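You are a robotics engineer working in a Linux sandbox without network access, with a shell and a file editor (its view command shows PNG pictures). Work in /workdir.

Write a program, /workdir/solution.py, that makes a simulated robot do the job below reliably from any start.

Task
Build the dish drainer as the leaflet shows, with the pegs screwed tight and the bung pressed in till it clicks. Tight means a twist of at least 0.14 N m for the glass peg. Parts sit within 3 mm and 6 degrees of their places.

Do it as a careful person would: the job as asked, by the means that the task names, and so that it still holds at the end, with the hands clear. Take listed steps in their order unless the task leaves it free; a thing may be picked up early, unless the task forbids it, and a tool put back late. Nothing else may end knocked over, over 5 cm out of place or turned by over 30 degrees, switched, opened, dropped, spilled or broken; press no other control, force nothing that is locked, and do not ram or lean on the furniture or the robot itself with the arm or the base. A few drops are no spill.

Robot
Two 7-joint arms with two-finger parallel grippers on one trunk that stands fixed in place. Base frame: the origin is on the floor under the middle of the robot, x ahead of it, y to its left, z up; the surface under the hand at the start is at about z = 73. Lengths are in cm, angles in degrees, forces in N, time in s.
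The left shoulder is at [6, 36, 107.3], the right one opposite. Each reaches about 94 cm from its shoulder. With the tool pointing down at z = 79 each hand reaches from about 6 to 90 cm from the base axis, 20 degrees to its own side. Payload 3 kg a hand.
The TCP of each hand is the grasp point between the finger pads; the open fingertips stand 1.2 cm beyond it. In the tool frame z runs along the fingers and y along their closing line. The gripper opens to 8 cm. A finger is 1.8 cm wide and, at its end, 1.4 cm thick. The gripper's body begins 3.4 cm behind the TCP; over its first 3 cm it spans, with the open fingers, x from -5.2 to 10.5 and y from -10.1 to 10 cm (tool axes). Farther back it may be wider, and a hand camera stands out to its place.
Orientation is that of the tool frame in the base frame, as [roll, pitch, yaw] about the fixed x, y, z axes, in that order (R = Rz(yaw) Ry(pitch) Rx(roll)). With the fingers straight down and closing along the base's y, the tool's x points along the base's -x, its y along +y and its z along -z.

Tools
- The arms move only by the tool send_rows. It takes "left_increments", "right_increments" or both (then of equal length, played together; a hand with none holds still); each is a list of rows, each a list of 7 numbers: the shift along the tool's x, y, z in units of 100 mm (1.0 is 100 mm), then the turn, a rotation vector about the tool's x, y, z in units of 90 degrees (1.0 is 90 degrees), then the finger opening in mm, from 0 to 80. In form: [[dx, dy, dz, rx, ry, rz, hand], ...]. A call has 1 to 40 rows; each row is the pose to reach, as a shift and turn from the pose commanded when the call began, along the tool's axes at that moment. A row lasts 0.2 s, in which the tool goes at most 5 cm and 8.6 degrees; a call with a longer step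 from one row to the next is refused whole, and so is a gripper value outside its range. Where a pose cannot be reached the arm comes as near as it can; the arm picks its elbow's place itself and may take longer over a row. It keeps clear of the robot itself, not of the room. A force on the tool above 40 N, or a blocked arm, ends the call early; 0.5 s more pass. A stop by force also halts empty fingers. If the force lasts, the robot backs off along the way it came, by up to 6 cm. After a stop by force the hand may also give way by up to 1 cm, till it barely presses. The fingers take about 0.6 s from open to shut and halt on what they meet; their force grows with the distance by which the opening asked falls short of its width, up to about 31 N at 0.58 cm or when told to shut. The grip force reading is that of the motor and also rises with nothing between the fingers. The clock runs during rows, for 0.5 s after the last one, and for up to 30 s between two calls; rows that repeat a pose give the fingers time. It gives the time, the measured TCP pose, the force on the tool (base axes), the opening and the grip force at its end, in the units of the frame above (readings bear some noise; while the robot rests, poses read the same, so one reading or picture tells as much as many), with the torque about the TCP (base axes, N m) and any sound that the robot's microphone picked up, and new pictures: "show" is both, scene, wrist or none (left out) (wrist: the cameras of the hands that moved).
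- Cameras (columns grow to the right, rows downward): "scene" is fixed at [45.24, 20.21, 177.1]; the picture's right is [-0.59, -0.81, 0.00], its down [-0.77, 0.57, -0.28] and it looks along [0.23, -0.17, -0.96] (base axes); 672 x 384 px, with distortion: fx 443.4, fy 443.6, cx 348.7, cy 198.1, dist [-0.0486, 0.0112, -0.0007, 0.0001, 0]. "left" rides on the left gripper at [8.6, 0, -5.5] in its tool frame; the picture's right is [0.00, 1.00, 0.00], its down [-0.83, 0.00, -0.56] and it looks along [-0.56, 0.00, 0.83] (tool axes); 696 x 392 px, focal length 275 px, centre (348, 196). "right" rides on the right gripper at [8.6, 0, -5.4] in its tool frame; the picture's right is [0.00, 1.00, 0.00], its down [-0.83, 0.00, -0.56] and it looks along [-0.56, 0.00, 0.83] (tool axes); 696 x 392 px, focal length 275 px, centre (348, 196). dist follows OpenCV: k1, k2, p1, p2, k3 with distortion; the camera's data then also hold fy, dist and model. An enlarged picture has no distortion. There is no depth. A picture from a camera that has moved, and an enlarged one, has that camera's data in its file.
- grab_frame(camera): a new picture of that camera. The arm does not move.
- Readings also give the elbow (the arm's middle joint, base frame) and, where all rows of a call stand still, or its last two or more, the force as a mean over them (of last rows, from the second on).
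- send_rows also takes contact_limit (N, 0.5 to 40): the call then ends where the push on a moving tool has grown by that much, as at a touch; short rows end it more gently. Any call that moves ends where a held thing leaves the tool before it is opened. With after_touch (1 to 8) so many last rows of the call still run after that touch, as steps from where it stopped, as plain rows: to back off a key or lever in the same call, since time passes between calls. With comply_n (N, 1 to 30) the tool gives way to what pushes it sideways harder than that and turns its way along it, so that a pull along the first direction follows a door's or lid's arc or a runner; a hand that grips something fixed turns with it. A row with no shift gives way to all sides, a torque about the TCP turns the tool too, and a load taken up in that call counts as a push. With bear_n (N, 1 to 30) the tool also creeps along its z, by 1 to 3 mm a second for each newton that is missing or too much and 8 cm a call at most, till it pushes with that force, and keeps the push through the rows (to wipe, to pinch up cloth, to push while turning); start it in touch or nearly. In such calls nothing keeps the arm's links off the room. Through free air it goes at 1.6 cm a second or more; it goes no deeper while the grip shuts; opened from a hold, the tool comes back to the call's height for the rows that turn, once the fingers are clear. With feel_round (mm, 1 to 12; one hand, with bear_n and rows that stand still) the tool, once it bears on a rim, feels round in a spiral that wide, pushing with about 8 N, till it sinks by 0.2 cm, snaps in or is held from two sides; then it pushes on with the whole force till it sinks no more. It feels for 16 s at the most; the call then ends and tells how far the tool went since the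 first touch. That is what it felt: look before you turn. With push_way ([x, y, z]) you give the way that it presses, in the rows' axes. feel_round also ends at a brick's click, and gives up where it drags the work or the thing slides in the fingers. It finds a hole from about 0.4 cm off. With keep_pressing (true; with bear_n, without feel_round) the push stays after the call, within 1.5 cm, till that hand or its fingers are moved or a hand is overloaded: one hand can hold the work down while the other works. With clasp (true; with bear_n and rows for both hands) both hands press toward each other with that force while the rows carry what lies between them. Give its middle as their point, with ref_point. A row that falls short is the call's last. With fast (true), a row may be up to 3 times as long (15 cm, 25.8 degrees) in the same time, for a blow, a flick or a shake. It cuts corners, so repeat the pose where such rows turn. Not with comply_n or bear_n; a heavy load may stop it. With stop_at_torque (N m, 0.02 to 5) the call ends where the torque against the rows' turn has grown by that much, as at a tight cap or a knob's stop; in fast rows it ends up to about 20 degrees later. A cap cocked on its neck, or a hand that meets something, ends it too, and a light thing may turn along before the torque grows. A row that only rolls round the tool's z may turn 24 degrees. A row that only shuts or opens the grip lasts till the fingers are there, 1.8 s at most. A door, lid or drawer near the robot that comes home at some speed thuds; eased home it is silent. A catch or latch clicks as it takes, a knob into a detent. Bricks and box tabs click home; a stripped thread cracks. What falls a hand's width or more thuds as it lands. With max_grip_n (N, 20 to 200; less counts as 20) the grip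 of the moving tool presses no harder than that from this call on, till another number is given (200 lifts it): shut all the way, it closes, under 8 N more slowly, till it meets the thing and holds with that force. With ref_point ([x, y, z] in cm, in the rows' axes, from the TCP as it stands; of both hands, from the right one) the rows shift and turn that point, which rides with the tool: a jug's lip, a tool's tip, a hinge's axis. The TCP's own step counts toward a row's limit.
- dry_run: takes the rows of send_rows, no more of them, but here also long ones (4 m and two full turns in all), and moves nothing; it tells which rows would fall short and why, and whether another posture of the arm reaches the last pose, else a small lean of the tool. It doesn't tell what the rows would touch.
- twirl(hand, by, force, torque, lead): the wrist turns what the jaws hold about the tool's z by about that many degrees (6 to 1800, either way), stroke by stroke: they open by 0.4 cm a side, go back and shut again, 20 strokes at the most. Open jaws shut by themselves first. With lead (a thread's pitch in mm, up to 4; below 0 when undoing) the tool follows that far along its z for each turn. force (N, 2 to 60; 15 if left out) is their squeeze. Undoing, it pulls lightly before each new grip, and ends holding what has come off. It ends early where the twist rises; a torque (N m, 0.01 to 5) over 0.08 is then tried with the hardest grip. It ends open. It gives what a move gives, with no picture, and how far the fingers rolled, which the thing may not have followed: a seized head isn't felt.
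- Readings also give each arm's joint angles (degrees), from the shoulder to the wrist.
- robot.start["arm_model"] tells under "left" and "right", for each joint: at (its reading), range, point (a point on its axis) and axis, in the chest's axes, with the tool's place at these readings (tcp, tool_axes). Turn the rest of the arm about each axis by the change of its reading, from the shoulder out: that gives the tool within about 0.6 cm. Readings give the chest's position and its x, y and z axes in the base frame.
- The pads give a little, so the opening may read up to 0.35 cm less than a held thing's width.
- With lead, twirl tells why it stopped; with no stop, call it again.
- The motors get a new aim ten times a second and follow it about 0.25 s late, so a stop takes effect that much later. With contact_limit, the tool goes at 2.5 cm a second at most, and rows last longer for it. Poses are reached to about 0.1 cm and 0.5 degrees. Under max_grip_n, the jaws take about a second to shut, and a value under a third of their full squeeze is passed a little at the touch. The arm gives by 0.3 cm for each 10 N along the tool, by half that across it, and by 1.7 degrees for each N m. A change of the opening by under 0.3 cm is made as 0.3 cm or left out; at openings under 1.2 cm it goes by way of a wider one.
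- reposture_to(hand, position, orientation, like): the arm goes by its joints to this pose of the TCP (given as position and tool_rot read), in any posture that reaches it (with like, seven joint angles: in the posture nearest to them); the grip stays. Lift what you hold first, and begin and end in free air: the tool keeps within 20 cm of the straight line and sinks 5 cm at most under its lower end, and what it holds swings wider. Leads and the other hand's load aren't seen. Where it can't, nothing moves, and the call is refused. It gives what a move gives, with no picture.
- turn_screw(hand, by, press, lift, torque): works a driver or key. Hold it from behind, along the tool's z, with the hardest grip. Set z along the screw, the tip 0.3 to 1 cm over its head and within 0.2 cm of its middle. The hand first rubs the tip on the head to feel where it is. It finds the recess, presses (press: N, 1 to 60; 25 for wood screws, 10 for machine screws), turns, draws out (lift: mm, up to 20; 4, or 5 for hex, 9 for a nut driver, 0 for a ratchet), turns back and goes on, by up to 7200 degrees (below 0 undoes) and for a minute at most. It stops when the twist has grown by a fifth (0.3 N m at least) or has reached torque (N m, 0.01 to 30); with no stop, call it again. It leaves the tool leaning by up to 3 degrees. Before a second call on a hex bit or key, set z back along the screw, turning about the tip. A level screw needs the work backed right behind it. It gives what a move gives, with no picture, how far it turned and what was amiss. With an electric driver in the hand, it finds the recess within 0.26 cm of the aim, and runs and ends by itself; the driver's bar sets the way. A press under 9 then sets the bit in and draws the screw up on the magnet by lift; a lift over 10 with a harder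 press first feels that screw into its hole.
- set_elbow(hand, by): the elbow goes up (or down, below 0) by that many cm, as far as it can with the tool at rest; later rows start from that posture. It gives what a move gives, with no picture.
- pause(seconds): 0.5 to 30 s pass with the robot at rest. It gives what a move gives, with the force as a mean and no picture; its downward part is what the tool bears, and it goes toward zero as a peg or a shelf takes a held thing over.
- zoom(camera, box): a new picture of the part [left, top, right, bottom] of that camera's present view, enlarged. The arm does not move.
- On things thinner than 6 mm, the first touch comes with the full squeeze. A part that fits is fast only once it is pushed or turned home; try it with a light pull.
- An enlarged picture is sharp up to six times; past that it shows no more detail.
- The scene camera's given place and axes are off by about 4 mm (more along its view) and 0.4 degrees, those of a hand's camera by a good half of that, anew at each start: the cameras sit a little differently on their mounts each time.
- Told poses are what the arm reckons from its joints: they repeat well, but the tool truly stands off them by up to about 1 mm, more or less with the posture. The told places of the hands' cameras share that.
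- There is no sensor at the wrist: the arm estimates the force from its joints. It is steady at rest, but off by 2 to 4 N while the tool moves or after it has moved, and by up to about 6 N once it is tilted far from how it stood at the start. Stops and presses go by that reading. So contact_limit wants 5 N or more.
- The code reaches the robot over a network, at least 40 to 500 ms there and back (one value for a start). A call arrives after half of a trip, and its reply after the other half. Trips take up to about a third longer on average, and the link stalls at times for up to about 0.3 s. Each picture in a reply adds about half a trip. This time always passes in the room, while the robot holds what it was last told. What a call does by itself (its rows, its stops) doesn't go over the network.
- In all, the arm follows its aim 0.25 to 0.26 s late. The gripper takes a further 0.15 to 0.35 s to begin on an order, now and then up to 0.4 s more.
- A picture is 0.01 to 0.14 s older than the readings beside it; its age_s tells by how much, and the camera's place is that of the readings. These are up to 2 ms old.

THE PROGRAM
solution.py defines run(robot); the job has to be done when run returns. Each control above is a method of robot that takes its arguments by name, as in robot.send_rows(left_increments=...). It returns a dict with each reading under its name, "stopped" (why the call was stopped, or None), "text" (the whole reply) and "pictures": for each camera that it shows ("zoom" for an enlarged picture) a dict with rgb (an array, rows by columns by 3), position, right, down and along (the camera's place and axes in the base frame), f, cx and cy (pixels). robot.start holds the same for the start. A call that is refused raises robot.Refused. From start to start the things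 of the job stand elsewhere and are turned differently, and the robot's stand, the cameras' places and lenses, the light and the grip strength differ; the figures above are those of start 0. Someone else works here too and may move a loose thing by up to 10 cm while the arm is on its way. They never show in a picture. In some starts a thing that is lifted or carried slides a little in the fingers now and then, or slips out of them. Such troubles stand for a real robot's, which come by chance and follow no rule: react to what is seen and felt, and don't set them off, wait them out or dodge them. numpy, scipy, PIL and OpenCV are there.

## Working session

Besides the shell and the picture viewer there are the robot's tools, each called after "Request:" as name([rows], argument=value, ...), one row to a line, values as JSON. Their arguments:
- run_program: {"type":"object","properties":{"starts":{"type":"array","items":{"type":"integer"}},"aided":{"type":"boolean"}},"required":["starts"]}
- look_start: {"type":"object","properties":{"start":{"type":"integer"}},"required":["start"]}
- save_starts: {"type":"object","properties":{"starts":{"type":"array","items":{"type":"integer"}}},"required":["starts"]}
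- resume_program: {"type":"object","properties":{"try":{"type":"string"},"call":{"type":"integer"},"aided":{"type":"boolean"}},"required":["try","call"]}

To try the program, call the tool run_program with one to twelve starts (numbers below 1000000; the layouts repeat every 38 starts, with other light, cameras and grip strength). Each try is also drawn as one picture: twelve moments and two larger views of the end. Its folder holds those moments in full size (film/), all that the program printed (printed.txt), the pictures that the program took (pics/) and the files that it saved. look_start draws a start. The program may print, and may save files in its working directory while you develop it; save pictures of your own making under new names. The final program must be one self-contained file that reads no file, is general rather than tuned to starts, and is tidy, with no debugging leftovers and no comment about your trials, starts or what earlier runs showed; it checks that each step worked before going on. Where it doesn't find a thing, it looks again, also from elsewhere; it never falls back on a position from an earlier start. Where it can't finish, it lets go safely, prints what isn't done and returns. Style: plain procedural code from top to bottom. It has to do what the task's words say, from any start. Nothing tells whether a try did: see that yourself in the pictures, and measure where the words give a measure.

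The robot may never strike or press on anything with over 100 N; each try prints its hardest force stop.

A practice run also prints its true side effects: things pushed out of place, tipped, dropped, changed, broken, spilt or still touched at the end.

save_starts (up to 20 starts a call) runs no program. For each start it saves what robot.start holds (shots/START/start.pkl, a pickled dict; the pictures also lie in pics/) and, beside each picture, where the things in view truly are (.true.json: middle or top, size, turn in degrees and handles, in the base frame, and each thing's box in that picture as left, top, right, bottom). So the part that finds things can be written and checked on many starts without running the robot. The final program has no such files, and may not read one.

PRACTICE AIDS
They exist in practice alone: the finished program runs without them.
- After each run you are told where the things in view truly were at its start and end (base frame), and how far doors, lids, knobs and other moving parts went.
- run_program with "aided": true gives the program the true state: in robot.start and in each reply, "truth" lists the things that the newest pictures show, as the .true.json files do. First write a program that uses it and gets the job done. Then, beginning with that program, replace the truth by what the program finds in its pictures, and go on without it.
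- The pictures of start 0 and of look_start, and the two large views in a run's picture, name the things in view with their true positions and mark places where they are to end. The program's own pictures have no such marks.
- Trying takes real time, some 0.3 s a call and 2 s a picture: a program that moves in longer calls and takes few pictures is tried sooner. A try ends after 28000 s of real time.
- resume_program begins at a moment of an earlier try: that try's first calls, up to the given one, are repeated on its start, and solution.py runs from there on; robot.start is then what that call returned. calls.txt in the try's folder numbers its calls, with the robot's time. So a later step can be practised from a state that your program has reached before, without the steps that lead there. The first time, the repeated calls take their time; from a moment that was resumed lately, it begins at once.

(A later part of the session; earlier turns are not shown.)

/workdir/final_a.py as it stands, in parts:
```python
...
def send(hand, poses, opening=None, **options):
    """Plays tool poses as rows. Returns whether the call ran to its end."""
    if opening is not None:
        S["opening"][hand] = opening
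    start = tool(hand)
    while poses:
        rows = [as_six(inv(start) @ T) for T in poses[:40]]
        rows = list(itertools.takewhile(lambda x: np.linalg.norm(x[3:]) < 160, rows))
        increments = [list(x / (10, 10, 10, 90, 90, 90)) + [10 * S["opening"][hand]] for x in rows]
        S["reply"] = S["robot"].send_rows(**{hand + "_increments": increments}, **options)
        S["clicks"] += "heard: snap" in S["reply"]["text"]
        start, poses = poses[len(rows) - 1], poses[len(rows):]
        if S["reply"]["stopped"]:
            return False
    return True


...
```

Request:
run_program(starts=[32,33,34,35,36,37,380001,380004,380009,380013,380016,380021])

```text
start 32: the program ran to its end; ended at 1186 s after 364 calls; force stops 0; side effects: none; picture: runs/025_start32/film.png
truly, at the start (base frame, cm): beech rail middle [67.5, -12.7, 75.0], turned 0.0 degrees; beech rail middle [76.8, -20.6, 75.0], turned 4.0 degrees; plate hoop middle [74.5, 42.9, 78.8], turned -90.0 degrees; plate hoop middle [74.5, 39.7, 78.8], turned -90.0 degrees; plate hoop middle [74.5, 36.5, 78.8], turned -90.0 degrees; plate hoop middle [74.5, 33.3, 78.8], turned -90.0 degrees; plate hoop middle [74.5, 30.1, 78.8], turned -90.0 degrees; cutlery holder middle [53.2, 43.2, 78.5], turned -80.0 degrees; cutlery divider middle [59.2, 31.3, 79.2], turned -90.0 degrees; glass peg middle [56.0, -25.0, 78.3], turned 90.0 degrees; glass peg middle [61.8, -25.0, 78.3], turned 90.0 degrees; glass peg middle [67.6, -25.0, 78.3], turned 90.0 degrees; glass peg middle [73.4, -25.0, 78.3], turned 90.0 degrees; drain bung middle [81.3, -7.2, 75.1], turned 155.0 degrees; drainer base middle [66.5, 8.5, 76.2], turned -90.0 degrees; grey parts board middle [67.5, 8.5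, 74.8], turned -90.0 degrees
truly, at the end (base frame, cm): beech rail middle [71.7, 12.0, 76.6], turned -90.0 degrees; beech rail middle [60.7, 11.9, 76.6], turned 90.0 degrees; plate hoop middle [66.2, 15.1, 80.6], turned -90.0 degrees; plate hoop middle [66.2, 12.0, 80.6], turned -90.0 degrees; plate hoop middle [66.2, 5.5, 80.6], turned -90.0 degrees; plate hoop middle [66.2, 8.8, 80.6], turned -90.0 degrees; plate hoop middle [66.2, 18.3, 80.6], turned -90.0 degrees; cutlery holder middle [69.0, -3.5, 79.1], turned 90.0 degrees; cutlery divider middle [69.0, -3.5, 80.2], turned -90.0 degrees; glass peg middle [60.7, 22.2, 81.9], turned -104.0 degrees; glass peg middle [71.7, 22.3, 81.9], turned 127.0 degrees; glass peg middle [71.7, 1.7, 81.9], turned 92.0 degrees; glass peg middle [60.7, 1.6, 81.9], turned 97.0 degrees; drain bung middle [60.5, -3.8, 75.9], turned -98.0 degrees
The dish drainer is built.

start 33: the program ran to its end; ended at 972 s after 360 calls; force stops 0; side effects: none; picture: runs/025_start33/film.png
truly, at the start (base frame, cm): beech rail middle [67.5, -12.7, 75.0], turned 0.0 degrees; beech rail middle [61.6, -19.2, 75.0], turned -170.0 degrees; plate hoop middle [74.5, 42.9, 78.8], turned -90.0 degrees; plate hoop middle [74.5, 39.7, 78.8], turned -90.0 degrees; plate hoop middle [74.5, 36.5, 78.8], turned -90.0 degrees; plate hoop middle [74.5, 33.3, 78.8], turned -90.0 degrees; plate hoop middle [74.5, 30.1, 78.8], turned -90.0 degrees; cutlery holder middle [53.8, 44.6, 78.5], turned -50.0 degrees; cutlery divider middle [59.2, 31.3, 79.2], turned -90.0 degrees; glass peg middle [56.0, -25.0, 78.3], turned 90.0 degrees; glass peg middle [61.8, -25.0, 78.3], turned 90.0 degrees; glass peg middle [67.6,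 -25.0, 78.3], turned 90.0 degrees; glass peg middle [73.4, -25.0, 78.3], turned 90.0 degrees; drain bung middle [83.5, -30.2, 74.1], turned 4.0 degrees; drainer base middle [66.5, 8.5, 76.2], turned -90.0 degrees; grey parts board middle [67.5, 8.5, 74.8], turned -90.0 degrees
truly, at the end (base frame, cm): beech rail middle [71.9, 12.1, 76.6], turned -91.0 degrees; beech rail middle [60.9, 12.3, 76.6], turned 89.0 degrees; plate hoop middle [66.4, 12.2, 80.6], turned -91.0 degrees; plate hoop middle [66.3, 9.1, 80.6], turned -91.0 degrees; plate hoop middle [66.3, 5.8, 80.6], turned -90.0 degrees; plate hoop middle [66.4, 15.4, 80.6], turned -91.0 degrees; plate hoop middle [66.5, 18.6, 80.6], turned -91.0 degrees; cutlery holder middle [69.0, -3.3, 79.1], turned -91.0 degrees; cutlery divider middle [68.9, -3.3, 80.2], turned -91.0 degrees; glass peg middle [61.1, 22.6, 81.9], turned 116.0 degrees; glass peg middle [60.8, 2.0, 81.9], turned 88.0 degrees; glass peg middle [71.8, 1.9, 81.9], turned 81.0 degrees; glass peg middle [72.1, 22.5, 81.9], turned 130.0 degrees; drain bung middle [60.4, -3.4, 75.9], turned 166.0 degrees
The dish drainer is built.

start 34: the program ran to its end; ended at 1168 s after 393 calls; force stops 0; side effects: none; picture: runs/025_start34/film.png
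truly, at the start (base frame, cm): beech rail middle [67.5, -17.7, 75.0], turned 0.0 degrees; beech rail middle [67.5, -23.5, 75.0], turned 0.0 degrees; plate hoop middle [74.5, 37.9, 78.8], turned -90.0 degrees; plate hoop middle [74.5, 34.7, 78.8], turned -90.0 degrees; plate hoop middle [74.5, 31.5, 78.8], turned -90.0 degrees; plate hoop middle [74.5, 28.3, 78.8], turned -90.0 degrees; plate hoop middle [74.5, 25.1, 78.8], turned -90.0 degrees; cutlery holder middle [56.7, 35.2, 78.5], turned 154.0 degrees; cutlery divider middle [59.2, 26.3, 79.2], turned -90.0 degrees; glass peg middle [56.0, -30.0, 78.3], turned 90.0 degrees; glass peg middle [61.8, -30.0, 78.3], turned 90.0 degrees; glass peg middle [67.6, -30.0, 78.3], turned 90.0 degrees; glass peg middle [73.4, -30.0, 78.3], turned 90.0 degrees; drain bung middle [86.4, -30.0, 74.1], turned -34.0 degrees; drainer base middle [66.5, 3.5, 76.2], turned -90.0 degrees; grey parts board middle [67.5, 3.5, 74.8], turned -90.0 degrees
truly, at the end (base frame, cm): beech rail middle [71.5, 6.9, 76.6], turned 89.0 degrees; beech rail middle [60.6, 7.1, 76.6], turned 89.0 degrees; plate hoop middle [66.0, 3.8, 80.6], turned -91.0 degrees; plate hoop middle [65.9, 0.6, 80.6], turned -91.0 degrees; plate hoop middle [66.1, 7.1, 80.6], turned -91.0 degrees; plate hoop middle [66.1, 10.3, 80.6], turned -91.0 degrees; plate hoop middle [66.2, 13.4, 80.6], turned -91.0 degrees; cutlery holder middle [68.5, -8.5, 79.1], turned 89.0 degrees; cutlery divider middle [68.6, -8.5, 80.2], turned -91.0 degrees; glass peg middle [71.7, 17.2, 81.9], turned 121.0 degrees; glass peg middle [60.7, 17.4, 81.9], turned 100.0 degrees; glass peg middle [71.4, -3.4, 81.9], turned 85.0 degrees; glass peg middle [60.4, -3.2, 81.9], turned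 105.0 degrees; drain bung middle [60.0, -8.6, 75.9], turned 123.0 degrees
The dish drainer is built.

start 35: the program ran to its end; ended at 1146 s after 388 calls; force stops 0; side effects: none; picture: runs/025_start35/film.png
truly, at the start (base frame, cm): beech rail middle [67.5, -22.7, 75.0], turned 0.0 degrees; beech rail middle [67.5, -28.5, 75.0], turned 0.0 degrees; plate hoop middle [74.5, 32.9, 78.8], turned -90.0 degrees; plate hoop middle [74.5, 29.7, 78.8], turned -90.0 degrees; plate hoop middle [74.5, 26.5, 78.8], turned -90.0 degrees; plate hoop middle [74.5, 23.3, 78.8], turned -90.0 degrees; plate hoop middle [74.5, 20.1, 78.8], turned -90.0 degrees; cutlery holder middle [53.6, 36.4, 78.5], turned 52.0 degrees; cutlery divider middle [59.2, 21.3, 79.2], turned -90.0 degrees; glass peg middle [56.0, -35.0, 78.3], turned 90.0 degrees; glass peg middle [61.8, -35.0, 78.3], turned 90.0 degrees; glass peg middle [67.6, -35.0, 78.3], turned 90.0 degrees; glass peg middle [73.4, -35.0, 78.3], turned 90.0 degrees; drain bung middle [86.5, -34.5, 74.1], turned 101.0 degrees; drainer base middle [66.5, -1.5, 76.2], turned -90.0 degrees; grey parts board middle [67.5, -1.5, 74.8], turned -90.0 degrees
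truly, at the end (base frame, cm): beech rail middle [71.9, 2.3, 76.6], turned 89.0 degrees; beech rail middle [61.0, 2.5, 76.6], turned 89.0 degrees; plate hoop middle [66.3, -4.0, 80.6], turned -90.0 degrees; plate hoop middle [66.4, -0.8, 80.6], turned -91.0 degrees; plate hoop middle [66.4, 2.4, 80.6], turned -91.0 degrees; plate hoop middle [66.5, 8.8, 80.6], turned -91.0 degrees; plate hoop middle [66.5, 5.6, 80.6], turned -91.0 degrees; cutlery holder middle [69.0, -13.1, 79.1], turned -90.0 degrees; cutlery divider middle [69.0, -13.1, 80.2], turned -90.0 degrees; glass peg middle [72.1, 12.6, 81.9], turned 139.0 degrees; glass peg middle [61.1, 12.8, 81.9], turned 125.0 degrees; glass peg middle [71.8, -8.0, 81.9], turned 102.0 degrees; glass peg middle [60.8, -7.8, 81.9], turned 110.0 degrees; drain bung middle [60.4, -13.2, 75.9], turned 104.0 degrees
The dish drainer is built.

start 36: the program ran to its end; ended at 1398 s after 533 calls; force stops 0; side effects: none; picture: runs/025_start36/film.png
truly, at the start (base frame, cm): beech rail middle [77.5, -12.7, 75.0], turned 0.0 degrees; beech rail middle [71.5, -21.3, 75.0], turned -1.0 degrees; plate hoop middle [84.5, 42.9, 78.8], turned -90.0 degrees; plate hoop middle [84.5, 39.7, 78.8], turned -90.0 degrees; plate hoop middle [84.5, 36.5, 78.8], turned -90.0 degrees; plate hoop middle [84.5, 33.3, 78.8], turned -90.0 degrees; plate hoop middle [84.5, 30.1, 78.8], turned -90.0 degrees; cutlery holder middle [62.8, 45.1, 78.5], turned -131.0 degrees; cutlery divider middle [69.2, 31.3, 79.2], turned -90.0 degrees; glass peg middle [66.0, -25.0, 78.3], turned 90.0 degrees; glass peg middle [71.8, -25.0, 78.3], turned 90.0 degrees; glass peg middle [77.6, -25.0, 78.3], turned 90.0 degrees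; glass peg middle [83.4, -25.0, 78.3], turned 90.0 degrees; drain bung middle [81.9, -33.4, 74.1], turned 133.0 degrees; drainer base middle [76.5, 8.5, 76.2], turned -90.0 degrees
truly, at the end (base frame, cm): beech rail middle [77.3, 11.9, 76.6], turned 90.0 degrees; beech rail middle [66.3, 11.9, 76.6], turned -90.0 degrees; plate hoop middle [71.8, 11.9, 80.6], turned -90.0 degrees; plate hoop middle [71.8, 15.1, 80.6], turned -90.0 degrees; plate hoop middle [71.8, 18.3, 80.6], turned -90.0 degrees; plate hoop middle [71.8, 5.6, 80.6], turned -90.0 degrees; plate hoop middle [71.8, 8.8, 80.6], turned -90.0 degrees; cutlery holder middle [74.5, -3.5, 79.1], turned 90.0 degrees; cutlery divider middle [74.5, -3.5, 80.2], turned -90.0 degrees; glass peg middle [66.3, 1.6, 81.9], turned 93.0 degrees; glass peg middle [77.3, 22.3, 81.9], turned 129.0 degrees; glass peg middle [66.3, 22.2, 81.9], turned 114.0 degrees; glass peg middle [77.3, 1.7, 81.9], turned 106.0 degrees; drain bung middle [66.0, -3.8, 75.9], turned -145.0 degrees; palm brush middle [73.0, 82.5, 77.4], turned 90.0 degrees
The dish drainer is built.

start 37: the program ran to its end; ended at 1097 s after 370 calls; force stops 0; side effects: none; picture: runs/025_start37/film.png
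truly, at the start (base frame, cm): beech rail middle [77.5, -17.7, 75.0], turned 0.0 degrees; beech rail middle [77.5, -23.5, 75.0], turned 0.0 degrees; plate hoop middle [84.5, 37.9, 78.8], turned -90.0 degrees; plate hoop middle [84.5, 34.7, 78.8], turned -90.0 degrees; plate hoop middle [84.5, 31.5, 78.8], turned -90.0 degrees; plate hoop middle [84.5, 28.3, 78.8], turned -90.0 degrees; plate hoop middle [84.5, 25.1, 78.8], turned -90.0 degrees; cutlery holder middle [63.2, 34.6, 78.5], turned -122.0 degrees; cutlery divider middle [69.2, 26.3, 79.2], turned -90.0 degrees; glass peg middle [66.0, -30.0, 78.3], turned 90.0 degrees; glass peg middle [71.8, -30.0, 78.3], turned 90.0 degrees; glass peg middle [77.6, -30.0, 78.3], turned 90.0 degrees; glass peg middle [83.4, -30.0, 78.3], turned 90.0 degrees; drain bung middle [75.9, -34.3, 75.1], turned -33.0 degrees; bottle pump middle [65.0, 77.0, 79.6], turned 0.0 degrees; palm brush middle [73.0, 77.5, 77.4], turned 90.0 degrees
truly, at the end (base frame, cm): beech rail middle [77.3, 6.5, 76.6], turned 89.0 degrees; beech rail middle [66.3, 6.7, 76.6], turned 89.0 degrees; plate hoop middle [71.7, 0.2, 80.6], turned -91.0 degrees; plate hoop middle [71.7, 3.4, 80.6], turned -91.0 degrees; plate hoop middle [71.8, 9.8, 80.6], turned -91.0 degrees; plate hoop middle [71.7, 6.6, 80.6], turned -91.0 degrees; plate hoop middle [71.8, 13.1, 80.6], turned -91.0 degrees; cutlery holder middle [74.3, -8.9, 79.1], turned 89.0 degrees; cutlery divider middle [74.3, -8.9, 80.2], turned 89.0 degrees; glass peg middle [77.4, 16.9, 81.9], turned 126.0 degrees; glass peg middle [66.2, -3.6, 81.9], turned 103.0 degrees; glass peg middle [77.2, -3.7, 81.9], turned -4.0 degrees; glass peg middle [66.4, 17.0, 81.9], turned 135.0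 degrees; drain bung middle [65.8, -9.0, 75.9], turned -96.0 degrees; bottle pump middle [65.0, 77.0, 79.6], turned 0.0 degrees; palm brush middle [73.0, 77.5, 77.4], turned 90.0 degrees
The dish drainer is built.

start 380001: the program ran to its end; ended at 1079 s after 330 calls; force stops 0; side effects: none; picture: runs/025_start380001/film.png
truly, at the start (base frame, cm): beech rail middle [72.5, -22.7, 75.0], turned 0.0 degrees; beech rail middle [77.2, -28.3, 75.0], turned -2.0 degrees; plate hoop middle [79.5, 32.9, 78.8], turned -90.0 degrees; plate hoop middle [79.5, 29.7, 78.8], turned -90.0 degrees; plate hoop middle [79.5, 26.5, 78.8], turned -90.0 degrees; plate hoop middle [79.5, 23.3, 78.8], turned -90.0 degrees; plate hoop middle [79.5, 20.1, 78.8], turned -90.0 degrees; cutlery holder middle [64.0, 34.8, 78.5], turned 124.0 degrees; cutlery divider middle [64.2, 21.3, 79.2], turned -90.0 degrees; glass peg middle [61.0, -35.0, 78.3], turned 90.0 degrees; glass peg middle [66.8, -35.0, 78.3], turned 90.0 degrees; glass peg middle [72.6, -35.0, 78.3], turned 90.0 degrees; glass peg middle [78.4, -35.0, 78.3], turned 90.0 degrees; drain bung middle [88.5, -37.4, 74.2], turned 30.0 degrees; drainer base middle [71.5, -1.5, 76.2], turned -90.0 degrees; grey parts board middle [72.5, -1.5, 74.8], turned -90.0 degrees
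truly, at the end (base frame, cm): beech rail middle [77.6, 2.6, 76.6], turned -91.0 degrees; beech rail middle [66.6, 2.8, 76.6], turned 89.0 degrees; plate hoop middle [72.0, -3.6, 80.6], turned -91.0 degrees; plate hoop middle [72.1, -0.5, 80.6], turned -91.0 degrees; plate hoop middle [72.1, 2.7, 80.6], turned -91.0 degrees; plate hoop middle [72.2, 5.9, 80.6], turned -91.0 degrees; plate hoop middle [72.2, 9.1, 80.6], turned -91.0 degrees; cutlery holder middle [74.6, -12.8, 79.1], turned 89.0 degrees; cutlery divider middle [74.6, -12.7, 80.2], turned -91.0 degrees; glass peg middle [77.7, 13.0, 81.9], turned 128.0 degrees; glass peg middle [66.7, 13.1, 81.9], turned 123.0 degrees; glass peg middle [77.4, -7.6, 81.9], turned 80.0 degrees; glass peg middle [66.4, -7.5, 81.9], turned 93.0 degrees; drain bung middle [66.0, -12.9, 75.9], turned 166.0 degrees
The dish drainer is built.

start 380004: the program ran to its end; ended at 1027 s after 338 calls; force stops 0; side effects: none; picture: runs/025_start380004/film.png
truly, at the start (base frame, cm): beech rail middle [67.5, -17.7, 75.0], turned 0.0 degrees; beech rail middle [80.8, -25.2, 75.0], turned 178.0 degrees; plate hoop middle [74.5, 37.9, 78.8], turned -90.0 degrees; plate hoop middle [74.5, 34.7, 78.8], turned -90.0 degrees; plate hoop middle [74.5, 31.5, 78.8], turned -90.0 degrees; plate hoop middle [74.5, 28.3, 78.8], turned -90.0 degrees; plate hoop middle [74.5, 25.1, 78.8], turned -90.0 degrees; cutlery holder middle [50.1, 42.1, 78.1], turned -43.0 degrees; cutlery divider middle [59.2, 26.3, 79.2], turned -90.0 degrees; glass peg middle [56.0, -30.0, 78.3], turned 90.0 degrees; glass peg middle [61.8, -30.0, 78.3], turned 90.0 degrees; glass peg middle [67.6, -30.0, 78.3], turned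 90.0 degrees; glass peg middle [73.4, -30.0, 78.3], turned 90.0 degrees; drain bung middle [83.7, -35.8, 74.1], turned -137.0 degrees; grey parts board middle [67.5, 3.5, 74.8], turned -90.0 degrees; drainer base middle [66.5, 3.5, 76.2], turned -90.0 degrees
truly, at the end (base frame, cm): beech rail middle [72.1, 6.5, 76.6], turned 88.0 degrees; beech rail middle [61.1, 6.7, 76.6], turned -91.0 degrees; plate hoop middle [66.6, 3.5, 80.6], turned -91.0 degrees; plate hoop middle [66.5, 0.3, 80.6], turned -91.0 degrees; plate hoop middle [66.6, 6.6, 80.6], turned -92.0 degrees; plate hoop middle [66.6, 9.9, 80.6], turned -91.0 degrees; plate hoop middle [66.8, 13.0, 80.6], turned -91.0 degrees; cutlery holder middle [68.9, -8.9, 79.1], turned 89.0 degrees; cutlery divider middle [68.9, -9.0, 80.2], turned -91.0 degrees; glass peg middle [72.3, 16.8, 81.9], turned 126.0 degrees; glass peg middle [61.3, 17.1, 81.9], turned 107.0 degrees; glass peg middle [71.8, -3.8, 81.9], turned 89.0 degrees; glass peg middle [60.8, -3.5, 81.9], turned 90.0 degrees; drain bung middle [60.4, -8.9, 75.9], turned 37.0 degrees; bottle pump middle [55.0, 77.0, 79.6], turned 0.0 degrees; palm brush middle [63.0, 77.5, 77.4], turned 90.0 degrees
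The dish drainer is built.

start 380009: the program ran to its end; ended at 1041 s after 410 calls; force stops 0; side effects: none; picture: runs/025_start380009/film.png
truly, at the start (base frame, cm): beech rail middle [77.5, -12.7, 75.0], turned 0.0 degrees; beech rail middle [77.5, -18.5, 75.0], turned 0.0 degrees; plate hoop middle [84.5, 42.9, 78.8], turned -90.0 degrees; plate hoop middle [84.5, 39.7, 78.8], turned -90.0 degrees; plate hoop middle [84.5, 36.5, 78.8], turned -90.0 degrees; plate hoop middle [84.5, 33.3, 78.8], turned -90.0 degrees; plate hoop middle [84.5, 30.1, 78.8], turned -90.0 degrees; cutlery holder middle [65.0, 45.5, 78.5], turned 10.0 degrees; cutlery divider middle [69.2, 31.3, 79.2], turned -90.0 degrees; glass peg middle [66.0, -25.0, 78.3], turned 90.0 degrees; glass peg middle [71.8, -25.0, 78.3], turned 90.0 degrees; glass peg middle [77.6, -25.0, 78.3], turned 90.0 degrees; glass peg middle [83.4, -25.0, 78.3], turned 90.0 degrees; drain bung middle [64.5, -29.1, 75.1], turned -125.0 degrees; drainer base middle [76.5, 8.5, 76.2], turned -90.0 degrees; grey parts board middle [77.5, 8.5, 74.8], turned -90.0 degrees
truly, at the end (base frame, cm): beech rail middle [77.3, 12.1, 76.6], turned 90.0 degrees; beech rail middle [66.3, 12.0, 76.6], turned 91.0 degrees; plate hoop middle [71.8, 18.5, 80.6], turned -89.0 degrees; plate hoop middle [71.8, 12.1, 80.6], turned -90.0 degrees; plate hoop middle [71.8, 15.3, 80.6], turned -90.0 degrees; plate hoop middle [71.9, 5.7, 80.6], turned -90.0 degrees; plate hoop middle [71.8, 8.9, 80.6], turned -90.0 degrees; cutlery holder middle [74.7, -3.4, 79.1], turned 90.0 degrees; cutlery divider middle [74.6, -3.4, 80.2], turned -90.0 degrees; glass peg middle [66.4, 1.7, 81.9], turned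 87.0 degrees; glass peg middle [66.2, 22.3, 81.9], turned 120.0 degrees; glass peg middle [77.4, 1.8, 81.9], turned 95.0 degrees; glass peg middle [77.2, 22.4, 81.9], turned 129.0 degrees; drain bung middle [66.2, -3.7, 75.9], turned 164.0 degrees; bottle pump middle [65.0, 82.0, 79.6], turned 0.0 degrees; palm brush middle [73.0, 82.5, 77.4], turned 90.0 degrees
The dish drainer is built.

start 380013: the program ran to its end; ended at 1199 s after 464 calls; force stops 0; side effects: none; picture: runs/025_start380013/film.png
truly, at the start (base frame, cm): beech rail middle [62.1, -18.3, 75.0], turned -175.0 degrees; beech rail middle [67.5, -23.5, 75.0], turned 0.0 degrees; plate hoop middle [74.5, 37.9, 78.8], turned -90.0 degrees; plate hoop middle [74.5, 34.7, 78.8], turned -90.0 degrees; plate hoop middle [74.5, 31.5, 78.8], turned -90.0 degrees; plate hoop middle [74.5, 28.3, 78.8], turned -90.0 degrees; plate hoop middle [74.5, 25.1, 78.8], turned -90.0 degrees; cutlery holder middle [54.7, 34.6, 78.5], turned 75.0 degrees; cutlery divider middle [59.2, 26.3, 79.2], turned -90.0 degrees; glass peg middle [56.0, -30.0, 78.3], turned 90.0 degrees; glass peg middle [61.8, -30.0, 78.3], turned 90.0 degrees; glass peg middle [67.6, -30.0, 78.3], turned 90.0 degrees; glass peg middle [73.4, -30.0, 78.3], turned 90.0 degrees; drain bung middle [81.6, -38.3, 74.1], turned 100.0 degrees; grey parts board middle [67.5, 3.5, 74.8], turned -90.0 degrees; drainer base middle [66.5, 3.5, 76.2], turned -90.0 degrees
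truly, at the end (base frame, cm): beech rail middle [72.0, 6.6, 76.6], turned -91.0 degrees; beech rail middle [61.1, 6.8, 76.6], turned 89.0 degrees; plate hoop middle [66.5, 3.5, 80.6], turned -91.0 degrees; plate hoop middle [66.4, 0.3, 80.6], turned -91.0 degrees; plate hoop middle [66.5, 6.8, 80.6], turned -91.0 degrees; plate hoop middle [66.6, 9.9, 80.6], turned -91.0 degrees; plate hoop middle [66.7, 13.1, 80.6], turned -91.0 degrees; cutlery holder middle [69.0, -8.8, 79.1], turned -91.0 degrees; cutlery divider middle [69.0, -8.9, 80.2], turned -91.0 degrees; glass peg middle [72.2, 16.9, 81.9], turned 119.0 degrees; glass peg middle [61.2, 17.1, 81.9], turned 116.0 degrees; glass peg middle [71.9, -3.7, 81.9], turned 86.0 degrees; glass peg middle [60.9, -3.5, 81.9], turned 98.0 degrees; drain bung middle [60.5, -8.9, 75.9], turned 61.0 degrees
The dish drainer is built.

start 380016: the program ran to its end; ended at 976 s after 328 calls; force stops 0; side effects: none; picture: runs/025_start380016/film.png
truly, at the start (base frame, cm): beech rail middle [67.5, -27.7, 75.0], turned 0.0 degrees; beech rail middle [67.5, -33.5, 75.0], turned 0.0 degrees; plate hoop middle [74.5, 27.9, 78.8], turned -90.0 degrees; plate hoop middle [74.5, 24.7, 78.8], turned -90.0 degrees; plate hoop middle [74.5, 21.5, 78.8], turned -90.0 degrees; plate hoop middle [74.5, 18.3, 78.8], turned -90.0 degrees; plate hoop middle [74.5, 15.1, 78.8], turned -90.0 degrees; cutlery holder middle [63.1, 33.1, 78.3], turned 161.0 degrees; cutlery divider middle [59.2, 16.3, 79.2], turned -90.0 degrees; glass peg middle [56.0, -40.0, 78.3], turned 90.0 degrees; glass peg middle [61.8, -40.0, 78.3], turned 90.0 degrees; glass peg middle [67.6, -40.0, 78.3], turned 90.0 degrees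; glass peg middle [73.4, -40.0, 78.3], turned 90.0 degrees; drain bung middle [78.3, -43.9, 75.1], turned -95.0 degrees; grey parts board middle [67.5, -6.5, 74.8], turned -90.0 degrees; drainer base middle [66.5, -6.5, 76.2], turned -90.0 degrees
truly, at the end (base frame, cm): beech rail middle [71.9, -2.6, 76.6], turned 89.0 degrees; beech rail middle [60.8, -2.4, 76.6], turned 89.0 degrees; plate hoop middle [66.2, -8.9, 80.6], turned -91.0 degrees; plate hoop middle [66.3, -5.7, 80.6], turned -91.0 degrees; plate hoop middle [66.3, -2.5, 80.6], turned -91.0 degrees; plate hoop middle [66.4, 3.9, 80.6], turned -91.0 degrees; plate hoop middle [66.4, 0.7, 80.6], turned -91.0 degrees; cutlery holder middle [69.0, -18.0, 79.1], turned 90.0 degrees; cutlery divider middle [69.1, -18.0, 80.2], turned -90.0 degrees; glass peg middle [61.0, 7.9, 81.9], turned 126.0 degrees; glass peg middle [60.7, -12.7, 81.9], turned 104.0 degrees; glass peg middle [71.7, -12.9, 81.9], turned 89.0 degrees; glass peg middle [72.0, 7.7, 81.9], turned 94.0 degrees; drain bung middle [60.4, -18.1, 75.9], turned 178.0 degrees; small wooden board middle [63.5, 74.5, 77.1], turned -90.0 degrees
The dish drainer is built.

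start 380021: the program ran to its end; ended at 1018 s after 366 calls; force stops 0; side effects: none; picture: runs/025_start380021/film.png
truly, at the start (base frame, cm): beech rail middle [77.5, -12.7, 75.0], turned 0.0 degrees; beech rail middle [77.5, -18.5, 75.0], turned 0.0 degrees; plate hoop middle [84.5, 42.9, 78.8], turned -90.0 degrees; plate hoop middle [84.5, 39.7, 78.8], turned -90.0 degrees; plate hoop middle [84.5, 36.5, 78.8], turned -90.0 degrees; plate hoop middle [84.5, 33.3, 78.8], turned -90.0 degrees; plate hoop middle [84.5, 30.1, 78.8], turned -90.0 degrees; cutlery holder middle [69.7, 48.5, 78.2], turned 46.0 degrees; cutlery divider middle [69.2, 31.3, 79.2], turned -90.0 degrees; glass peg middle [66.0, -25.0, 78.3], turned 90.0 degrees; glass peg middle [71.8, -25.0, 78.3], turned 90.0 degrees; glass peg middle [77.6, -25.0, 78.3], turned 90.0 degrees; glass peg middle [83.4, -25.0, 78.3], turned 90.0 degrees; drain bung middle [88.8, -29.3, 75.1], turned -88.0 degrees; bottle pump middle [65.0, 82.0, 79.6], turned 0.0 degrees; palm brush middle [73.0, 82.5, 77.4], turned 90.0 degrees
truly, at the end (base frame, cm): beech rail middle [77.3, 12.5, 76.6], turned -90.0 degrees; beech rail middle [66.3, 12.5, 76.6], turned 90.0 degrees; plate hoop middle [71.7, 15.7, 80.6], turned -90.0 degrees; plate hoop middle [91.0, 32.1, 74.0], turned 62.0 degrees; plate hoop middle [71.8, 12.5, 80.6], turned -90.0 degrees; plate hoop middle [71.8, 6.1, 80.6], turned -90.0 degrees; plate hoop middle [71.8, 9.3, 80.6], turned -90.0 degrees; cutlery holder middle [69.7, 48.6, 78.2], turned 46.0 degrees; cutlery divider middle [69.1, 31.3, 79.2], turned -90.0 degrees; glass peg middle [77.2, 22.8, 81.9], turned 116.0 degrees; glass peg middle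 [66.3, 2.2, 81.9], turned 92.0 degrees; glass peg middle [77.3, 2.2, 81.9], turned 107.0 degrees; glass peg middle [66.2, 22.8, 81.9], turned 117.0 degrees; drain bung middle [88.8, -29.3, 75.1], turned -88.0 degrees; bottle pump middle [65.0, 82.0, 79.6], turned 0.0 degrees; palm brush middle [73.0, 82.5, 77.4], turned 90.0 degrees
Not finished: the next hoop could not be found or fitted. Still to fit: hoop, bung, holder, divider.
```

View /workdir/runs/025_start380021/film.png

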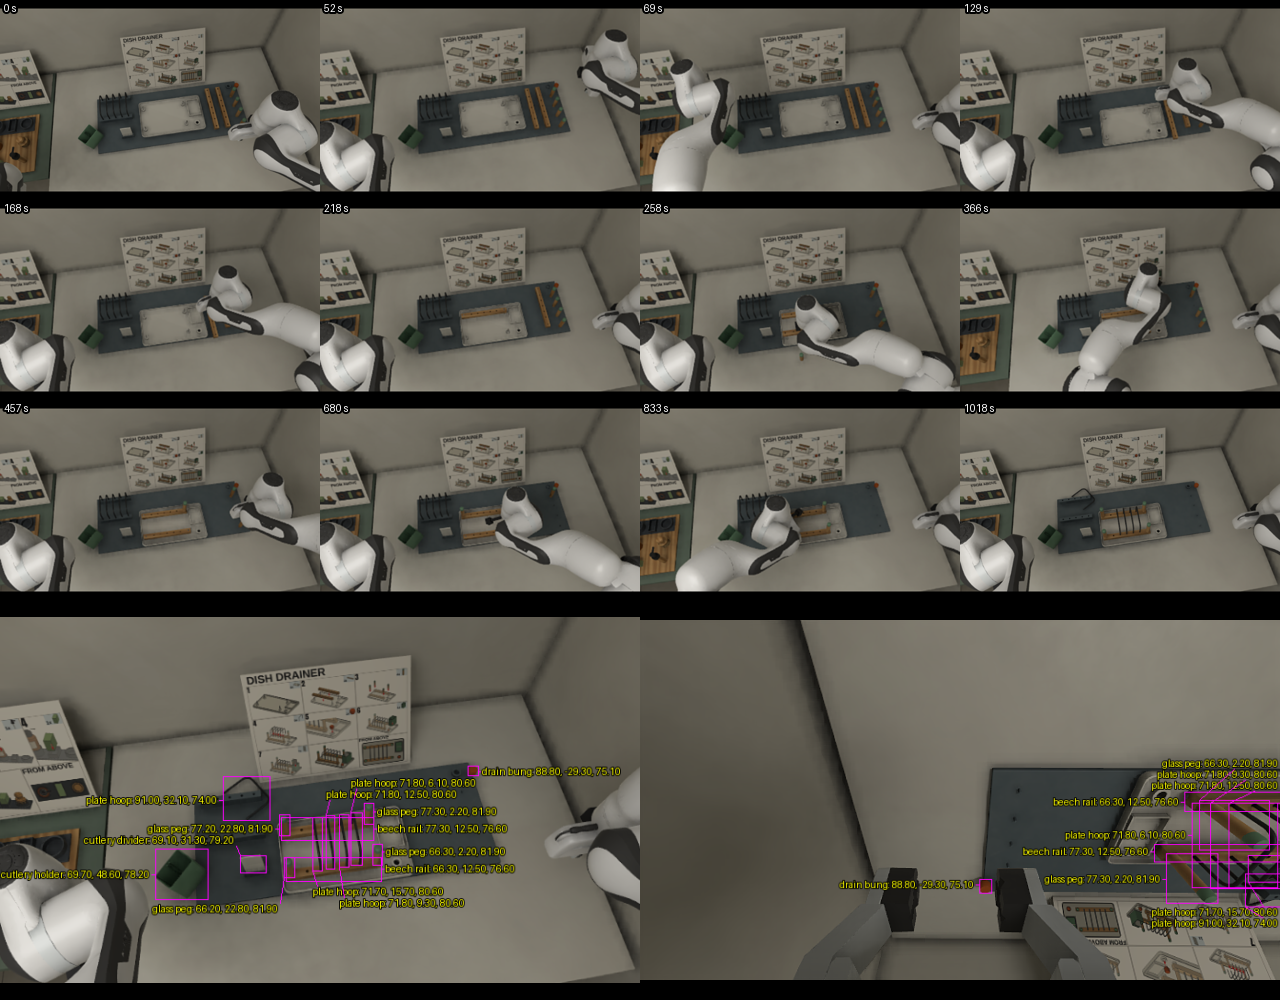

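```bash
cd /workdir; ls runs/025_start380021 runs/025_start380021/pics | head -30; ls runs/025_start380021/pics | wc -l; awk 'NR>215' runs/025_start380021/calls.txt | tr '\n' ';' | sed 's/send_rows/r/g' | cut -c1-4000
```

```text
runs/025_start380021:
calls.txt
film
film.png
pics
printed.txt
solution.py

runs/025_start380021/pics:
000_left.json
000_left.png
000_right.json
000_right.png
000_scene.json
000_scene.png
003_zoom.json
003_zoom.png
007_zoom.json
007_zoom.png
009_zoom.json
009_zoom.png
010_zoom.json
010_zoom.png
011_zoom.json
011_zoom.png
014_zoom.json
014_zoom.png
016_zoom.json
016_zoom.png
018_zoom.json
178
216 492.0 s r;217 555.4 s twirl;218 592.4 s twirl;219 593.5 s r;220 595.1 s r;221 595.2 s zoom;222 596.8 s set_elbow;223 599.4 s r;224 600.6 s r;225 602.8 s r;226 604.4 s r;227 604.5 s zoom;228 605.6 s r;229 607.7 s r;230 608.9 s r;231 610.3 s r;232 613.1 s r;233 613.2 s zoom;234 614.3 s r;235 617.1 s r;236 680.0 s twirl;237 725.7 s twirl;238 727.0 s r;239 728.4 s r;240 728.5 s zoom;241 731.1 s r;242 732.2 s r;243 732.4 s zoom;244 733.5 s r;245 735.5 s r;246 736.8 s r;247 738.2 s r;248 741.8 s r;249 741.9 s zoom;250 743.8 s r;251 745.4 s r;252 746.6 s r;253 748.3 s r;254 750.3 s r;255 751.3 s r;256 752.5 s r;257 755.1 s r;258 755.2 s zoom;259 756.3 s r;260 758.4 s r;261 759.6 s r;262 761.0 s r;263 761.9 s set_elbow;264 764.1 s r;265 764.2 s zoom;266 765.6 s r;267 766.4 s r;268 768.7 s r;269 832.5 s twirl;270 869.4 s twirl;271 870.7 s r;272 872.2 s r;273 872.3 s zoom;274 874.7 s set_elbow;275 877.5 s r;276 879.5 s r;277 879.6 s zoom;278 880.8 s r;279 882.8 s r;280 884.1 s r;281 885.5 s r;282 888.9 s r;283 889.0 s zoom;284 890.3 s r;285 894.2 s r;286 896.3 s r;287 898.1 s r;288 899.3 s r;289 900.8 s r;290 900.9 s zoom;291 902.3 s r;292 902.4 s zoom;293 905.9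 s r;294 906.0 s zoom;295 907.2 s r;296 909.2 s r;297 910.4 s r;298 911.8 s r;299 915.2 s r;300 915.4 s zoom;301 916.7 s r;302 917.5 s r;303 918.3 s r;304 921.7 s r;305 923.9 s r;306 926.0 s r;307 927.2 s r;308 928.6 s r;309 928.8 s zoom;310 930.3 s r;311 930.4 s zoom;312 933.2 s r;313 933.4 s zoom;314 935.3 s r;315 937.3 s r;316 938.5 s r;317 940.0 s r;318 942.5 s r;319 944.5 s r;320 944.6 s zoom;321 946.7 s r;322 946.9 s zoom;323 948.6 s r;324 948.7 s zoom;325 954.9 s r;326 955.0 s zoom;327 956.7 s r;328 956.8 s zoom;329 958.7 s r;330 958.9 s zoom;331 965.0 s r;332 965.1 s zoom;333 966.5 s r;334 968.4 s r;335 969.6 s r;336 971.1 s r;337 974.1 s r;338 974.2 s zoom;339 975.6 s r;340 976.4 s r;341 980.1 s r;342 982.1 s r;343 984.1 s r;344 985.4 s r;345 987.1 s r;346 987.3 s zoom;347 988.7 s r;348 988.9 s zoom;349 992.1 s r;350 992.2 s zoom;351 993.5 s r;352 995.4 s r;353 996.6 s r;354 998.1 s r;355 1001.1 s r;356 1001.2 s zoom;357 1002.5 s r;358 1006.2 s r;359 1008.1 s r;360 1010.1 s r;361 1011.3 s r;362 1013.0 s r;363 1013.1 s zoom;364 1014.5 s r;365 1014.6 s zoom;366 1018.2 s r;
```

```bash
cd /workdir && cat mont.py; P=runs/025_start380021/pics; python3 mont.py /tmp/m.png 3 0.62 $P/311_zoom.png $P/313_zoom.png $P/320_zoom.png $P/322_zoom.png $P/324_zoom.png $P/326_zoom.png $P/328_zoom.png $P/330_zoom.png $P/332_zoom.png
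```

```text
import sys, numpy as np, cv2
def bright(im,g=0.6):
    im=im.astype(np.float32); m=np.percentile(im,99.5)
    return (np.clip(im/m,0,1)**g*255).astype(np.uint8)
def mont(files,out,cols=2,scale=1.0,g=0.7):
    ims=[cv2.imread(f) if isinstance(f,str) else f for f in files]
    ims=[bright(i,g) if g else i for i in ims]
    h=max(i.shape[0] for i in ims); w=max(i.shape[1] for i in ims)
    rows=(len(ims)+cols-1)//cols
    M=np.zeros((rows*h,cols*w,3),np.uint8)
    for k,i in enumerate(ims):
        M[k//cols*h:k//cols*h+i.shape[0],k%cols*w:k%cols*w+i.shape[1]]=i
        if isinstance(files[k],str): cv2.putText(M,'/'.join(files[k].split('/')[-3:]).replace('pics/','').replace('.png',''),(k%cols*w+4,k//cols*h+14),0,0.45,(0,255,255),1)
    if scale!=1: M=cv2.resize(M,None,fx=scale,fy=scale,interpolation=cv2.INTER_AREA if scale<1 else cv2.INTER_CUBIC)
    cv2.imwrite(out,M)
if __name__=='__main__':
    mont(sys.argv[4:],sys.argv[1],int(sys.argv[2]),float(sys.argv[3]))[ WARN:0@0.014] global loadsave.cpp:275 findDecoder imread_('runs/025_start380021/pics/311_zoom.png'): can't open/read file: check file path/integrity
[ WARN:0@0.026] global loadsave.cpp:275 findDecoder imread_('runs/025_start380021/pics/320_zoom.png'): can't open/read file: check file path/integrity
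[ WARN:0@0.026] global loadsave.cpp:275 findDecoder imread_('runs/025_start380021/pics/322_zoom.png'): can't open/read file: check file path/integrity
[ WARN:0@0.026] global loadsave.cpp:275 findDecoder imread_('runs/025_start380021/pics/324_zoom.png'): can't open/read file: check file path/integrity
[ WARN:0@0.060] global loadsave.cpp:275 findDecoder imread_('runs/025_start380021/pics/332_zoom.png'): can't open/read file: check file path/integrity
Traceback (most recent call last):
  File "/workdir/mont.py", line 17, in <module>
    mont(sys.argv[4:],sys.argv[1],int(sys.argv[2]),float(sys.argv[3]))
    ~~~~^^^^^^^^^^^^^^^^^^^^^^^^^^^^^^^^^^^^^^^^^^^^^^^^^^^^^^^^^^^^^^
  File "/workdir/mont.py", line 7, in mont
    ims=[bright(i,g) if g else i for i in ims]
         ~~~~~~^^^^^
  File "/workdir/mont.py", line 3, in bright
    im=im.astype(np.float32); m=np.percentile(im,99.5)
       ^^^^^^^^^
AttributeError: 'NoneType' object has no attribute 'astype'
```

View /tmp/m.png

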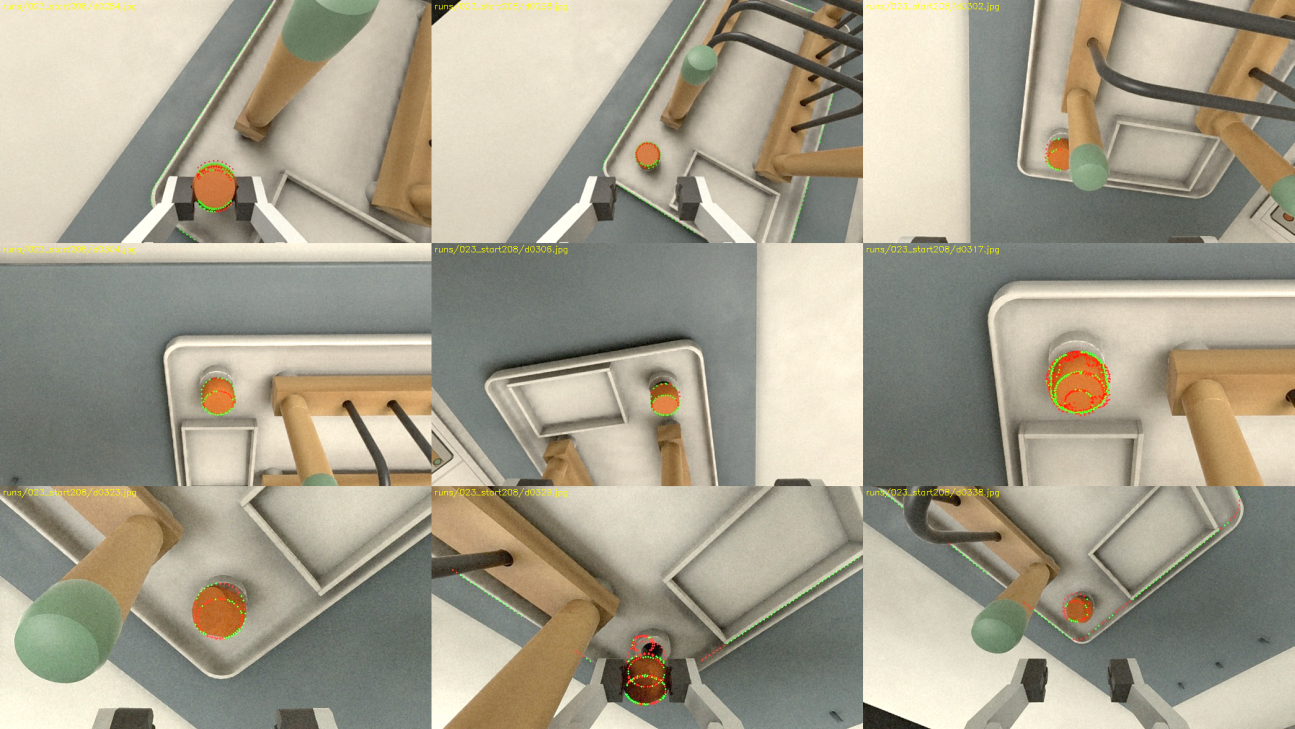

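```bash
cd /workdir && P=runs/025_start380021/pics; ls $P/*_zoom.png | tail -20 | xargs -n1 basename | tr '\n' ' '; python3 mont.py /tmp/m.png 3 0.62 $(ls $P/*_zoom.png | tail -15 | head -9)
```

```text
328_zoom.png 330_zoom.png 336_zoom.png 346_zoom.png 348_zoom.png 350_zoom.png 357_zoom.png 359_zoom.png 361_zoom.png 363_zoom.png 365_zoom.png 367_zoom.png 369_zoom.png 376_zoom.png 384_zoom.png 386_zoom.png 388_zoom.png 394_zoom.png 401_zoom.png 403_zoom.png 
```

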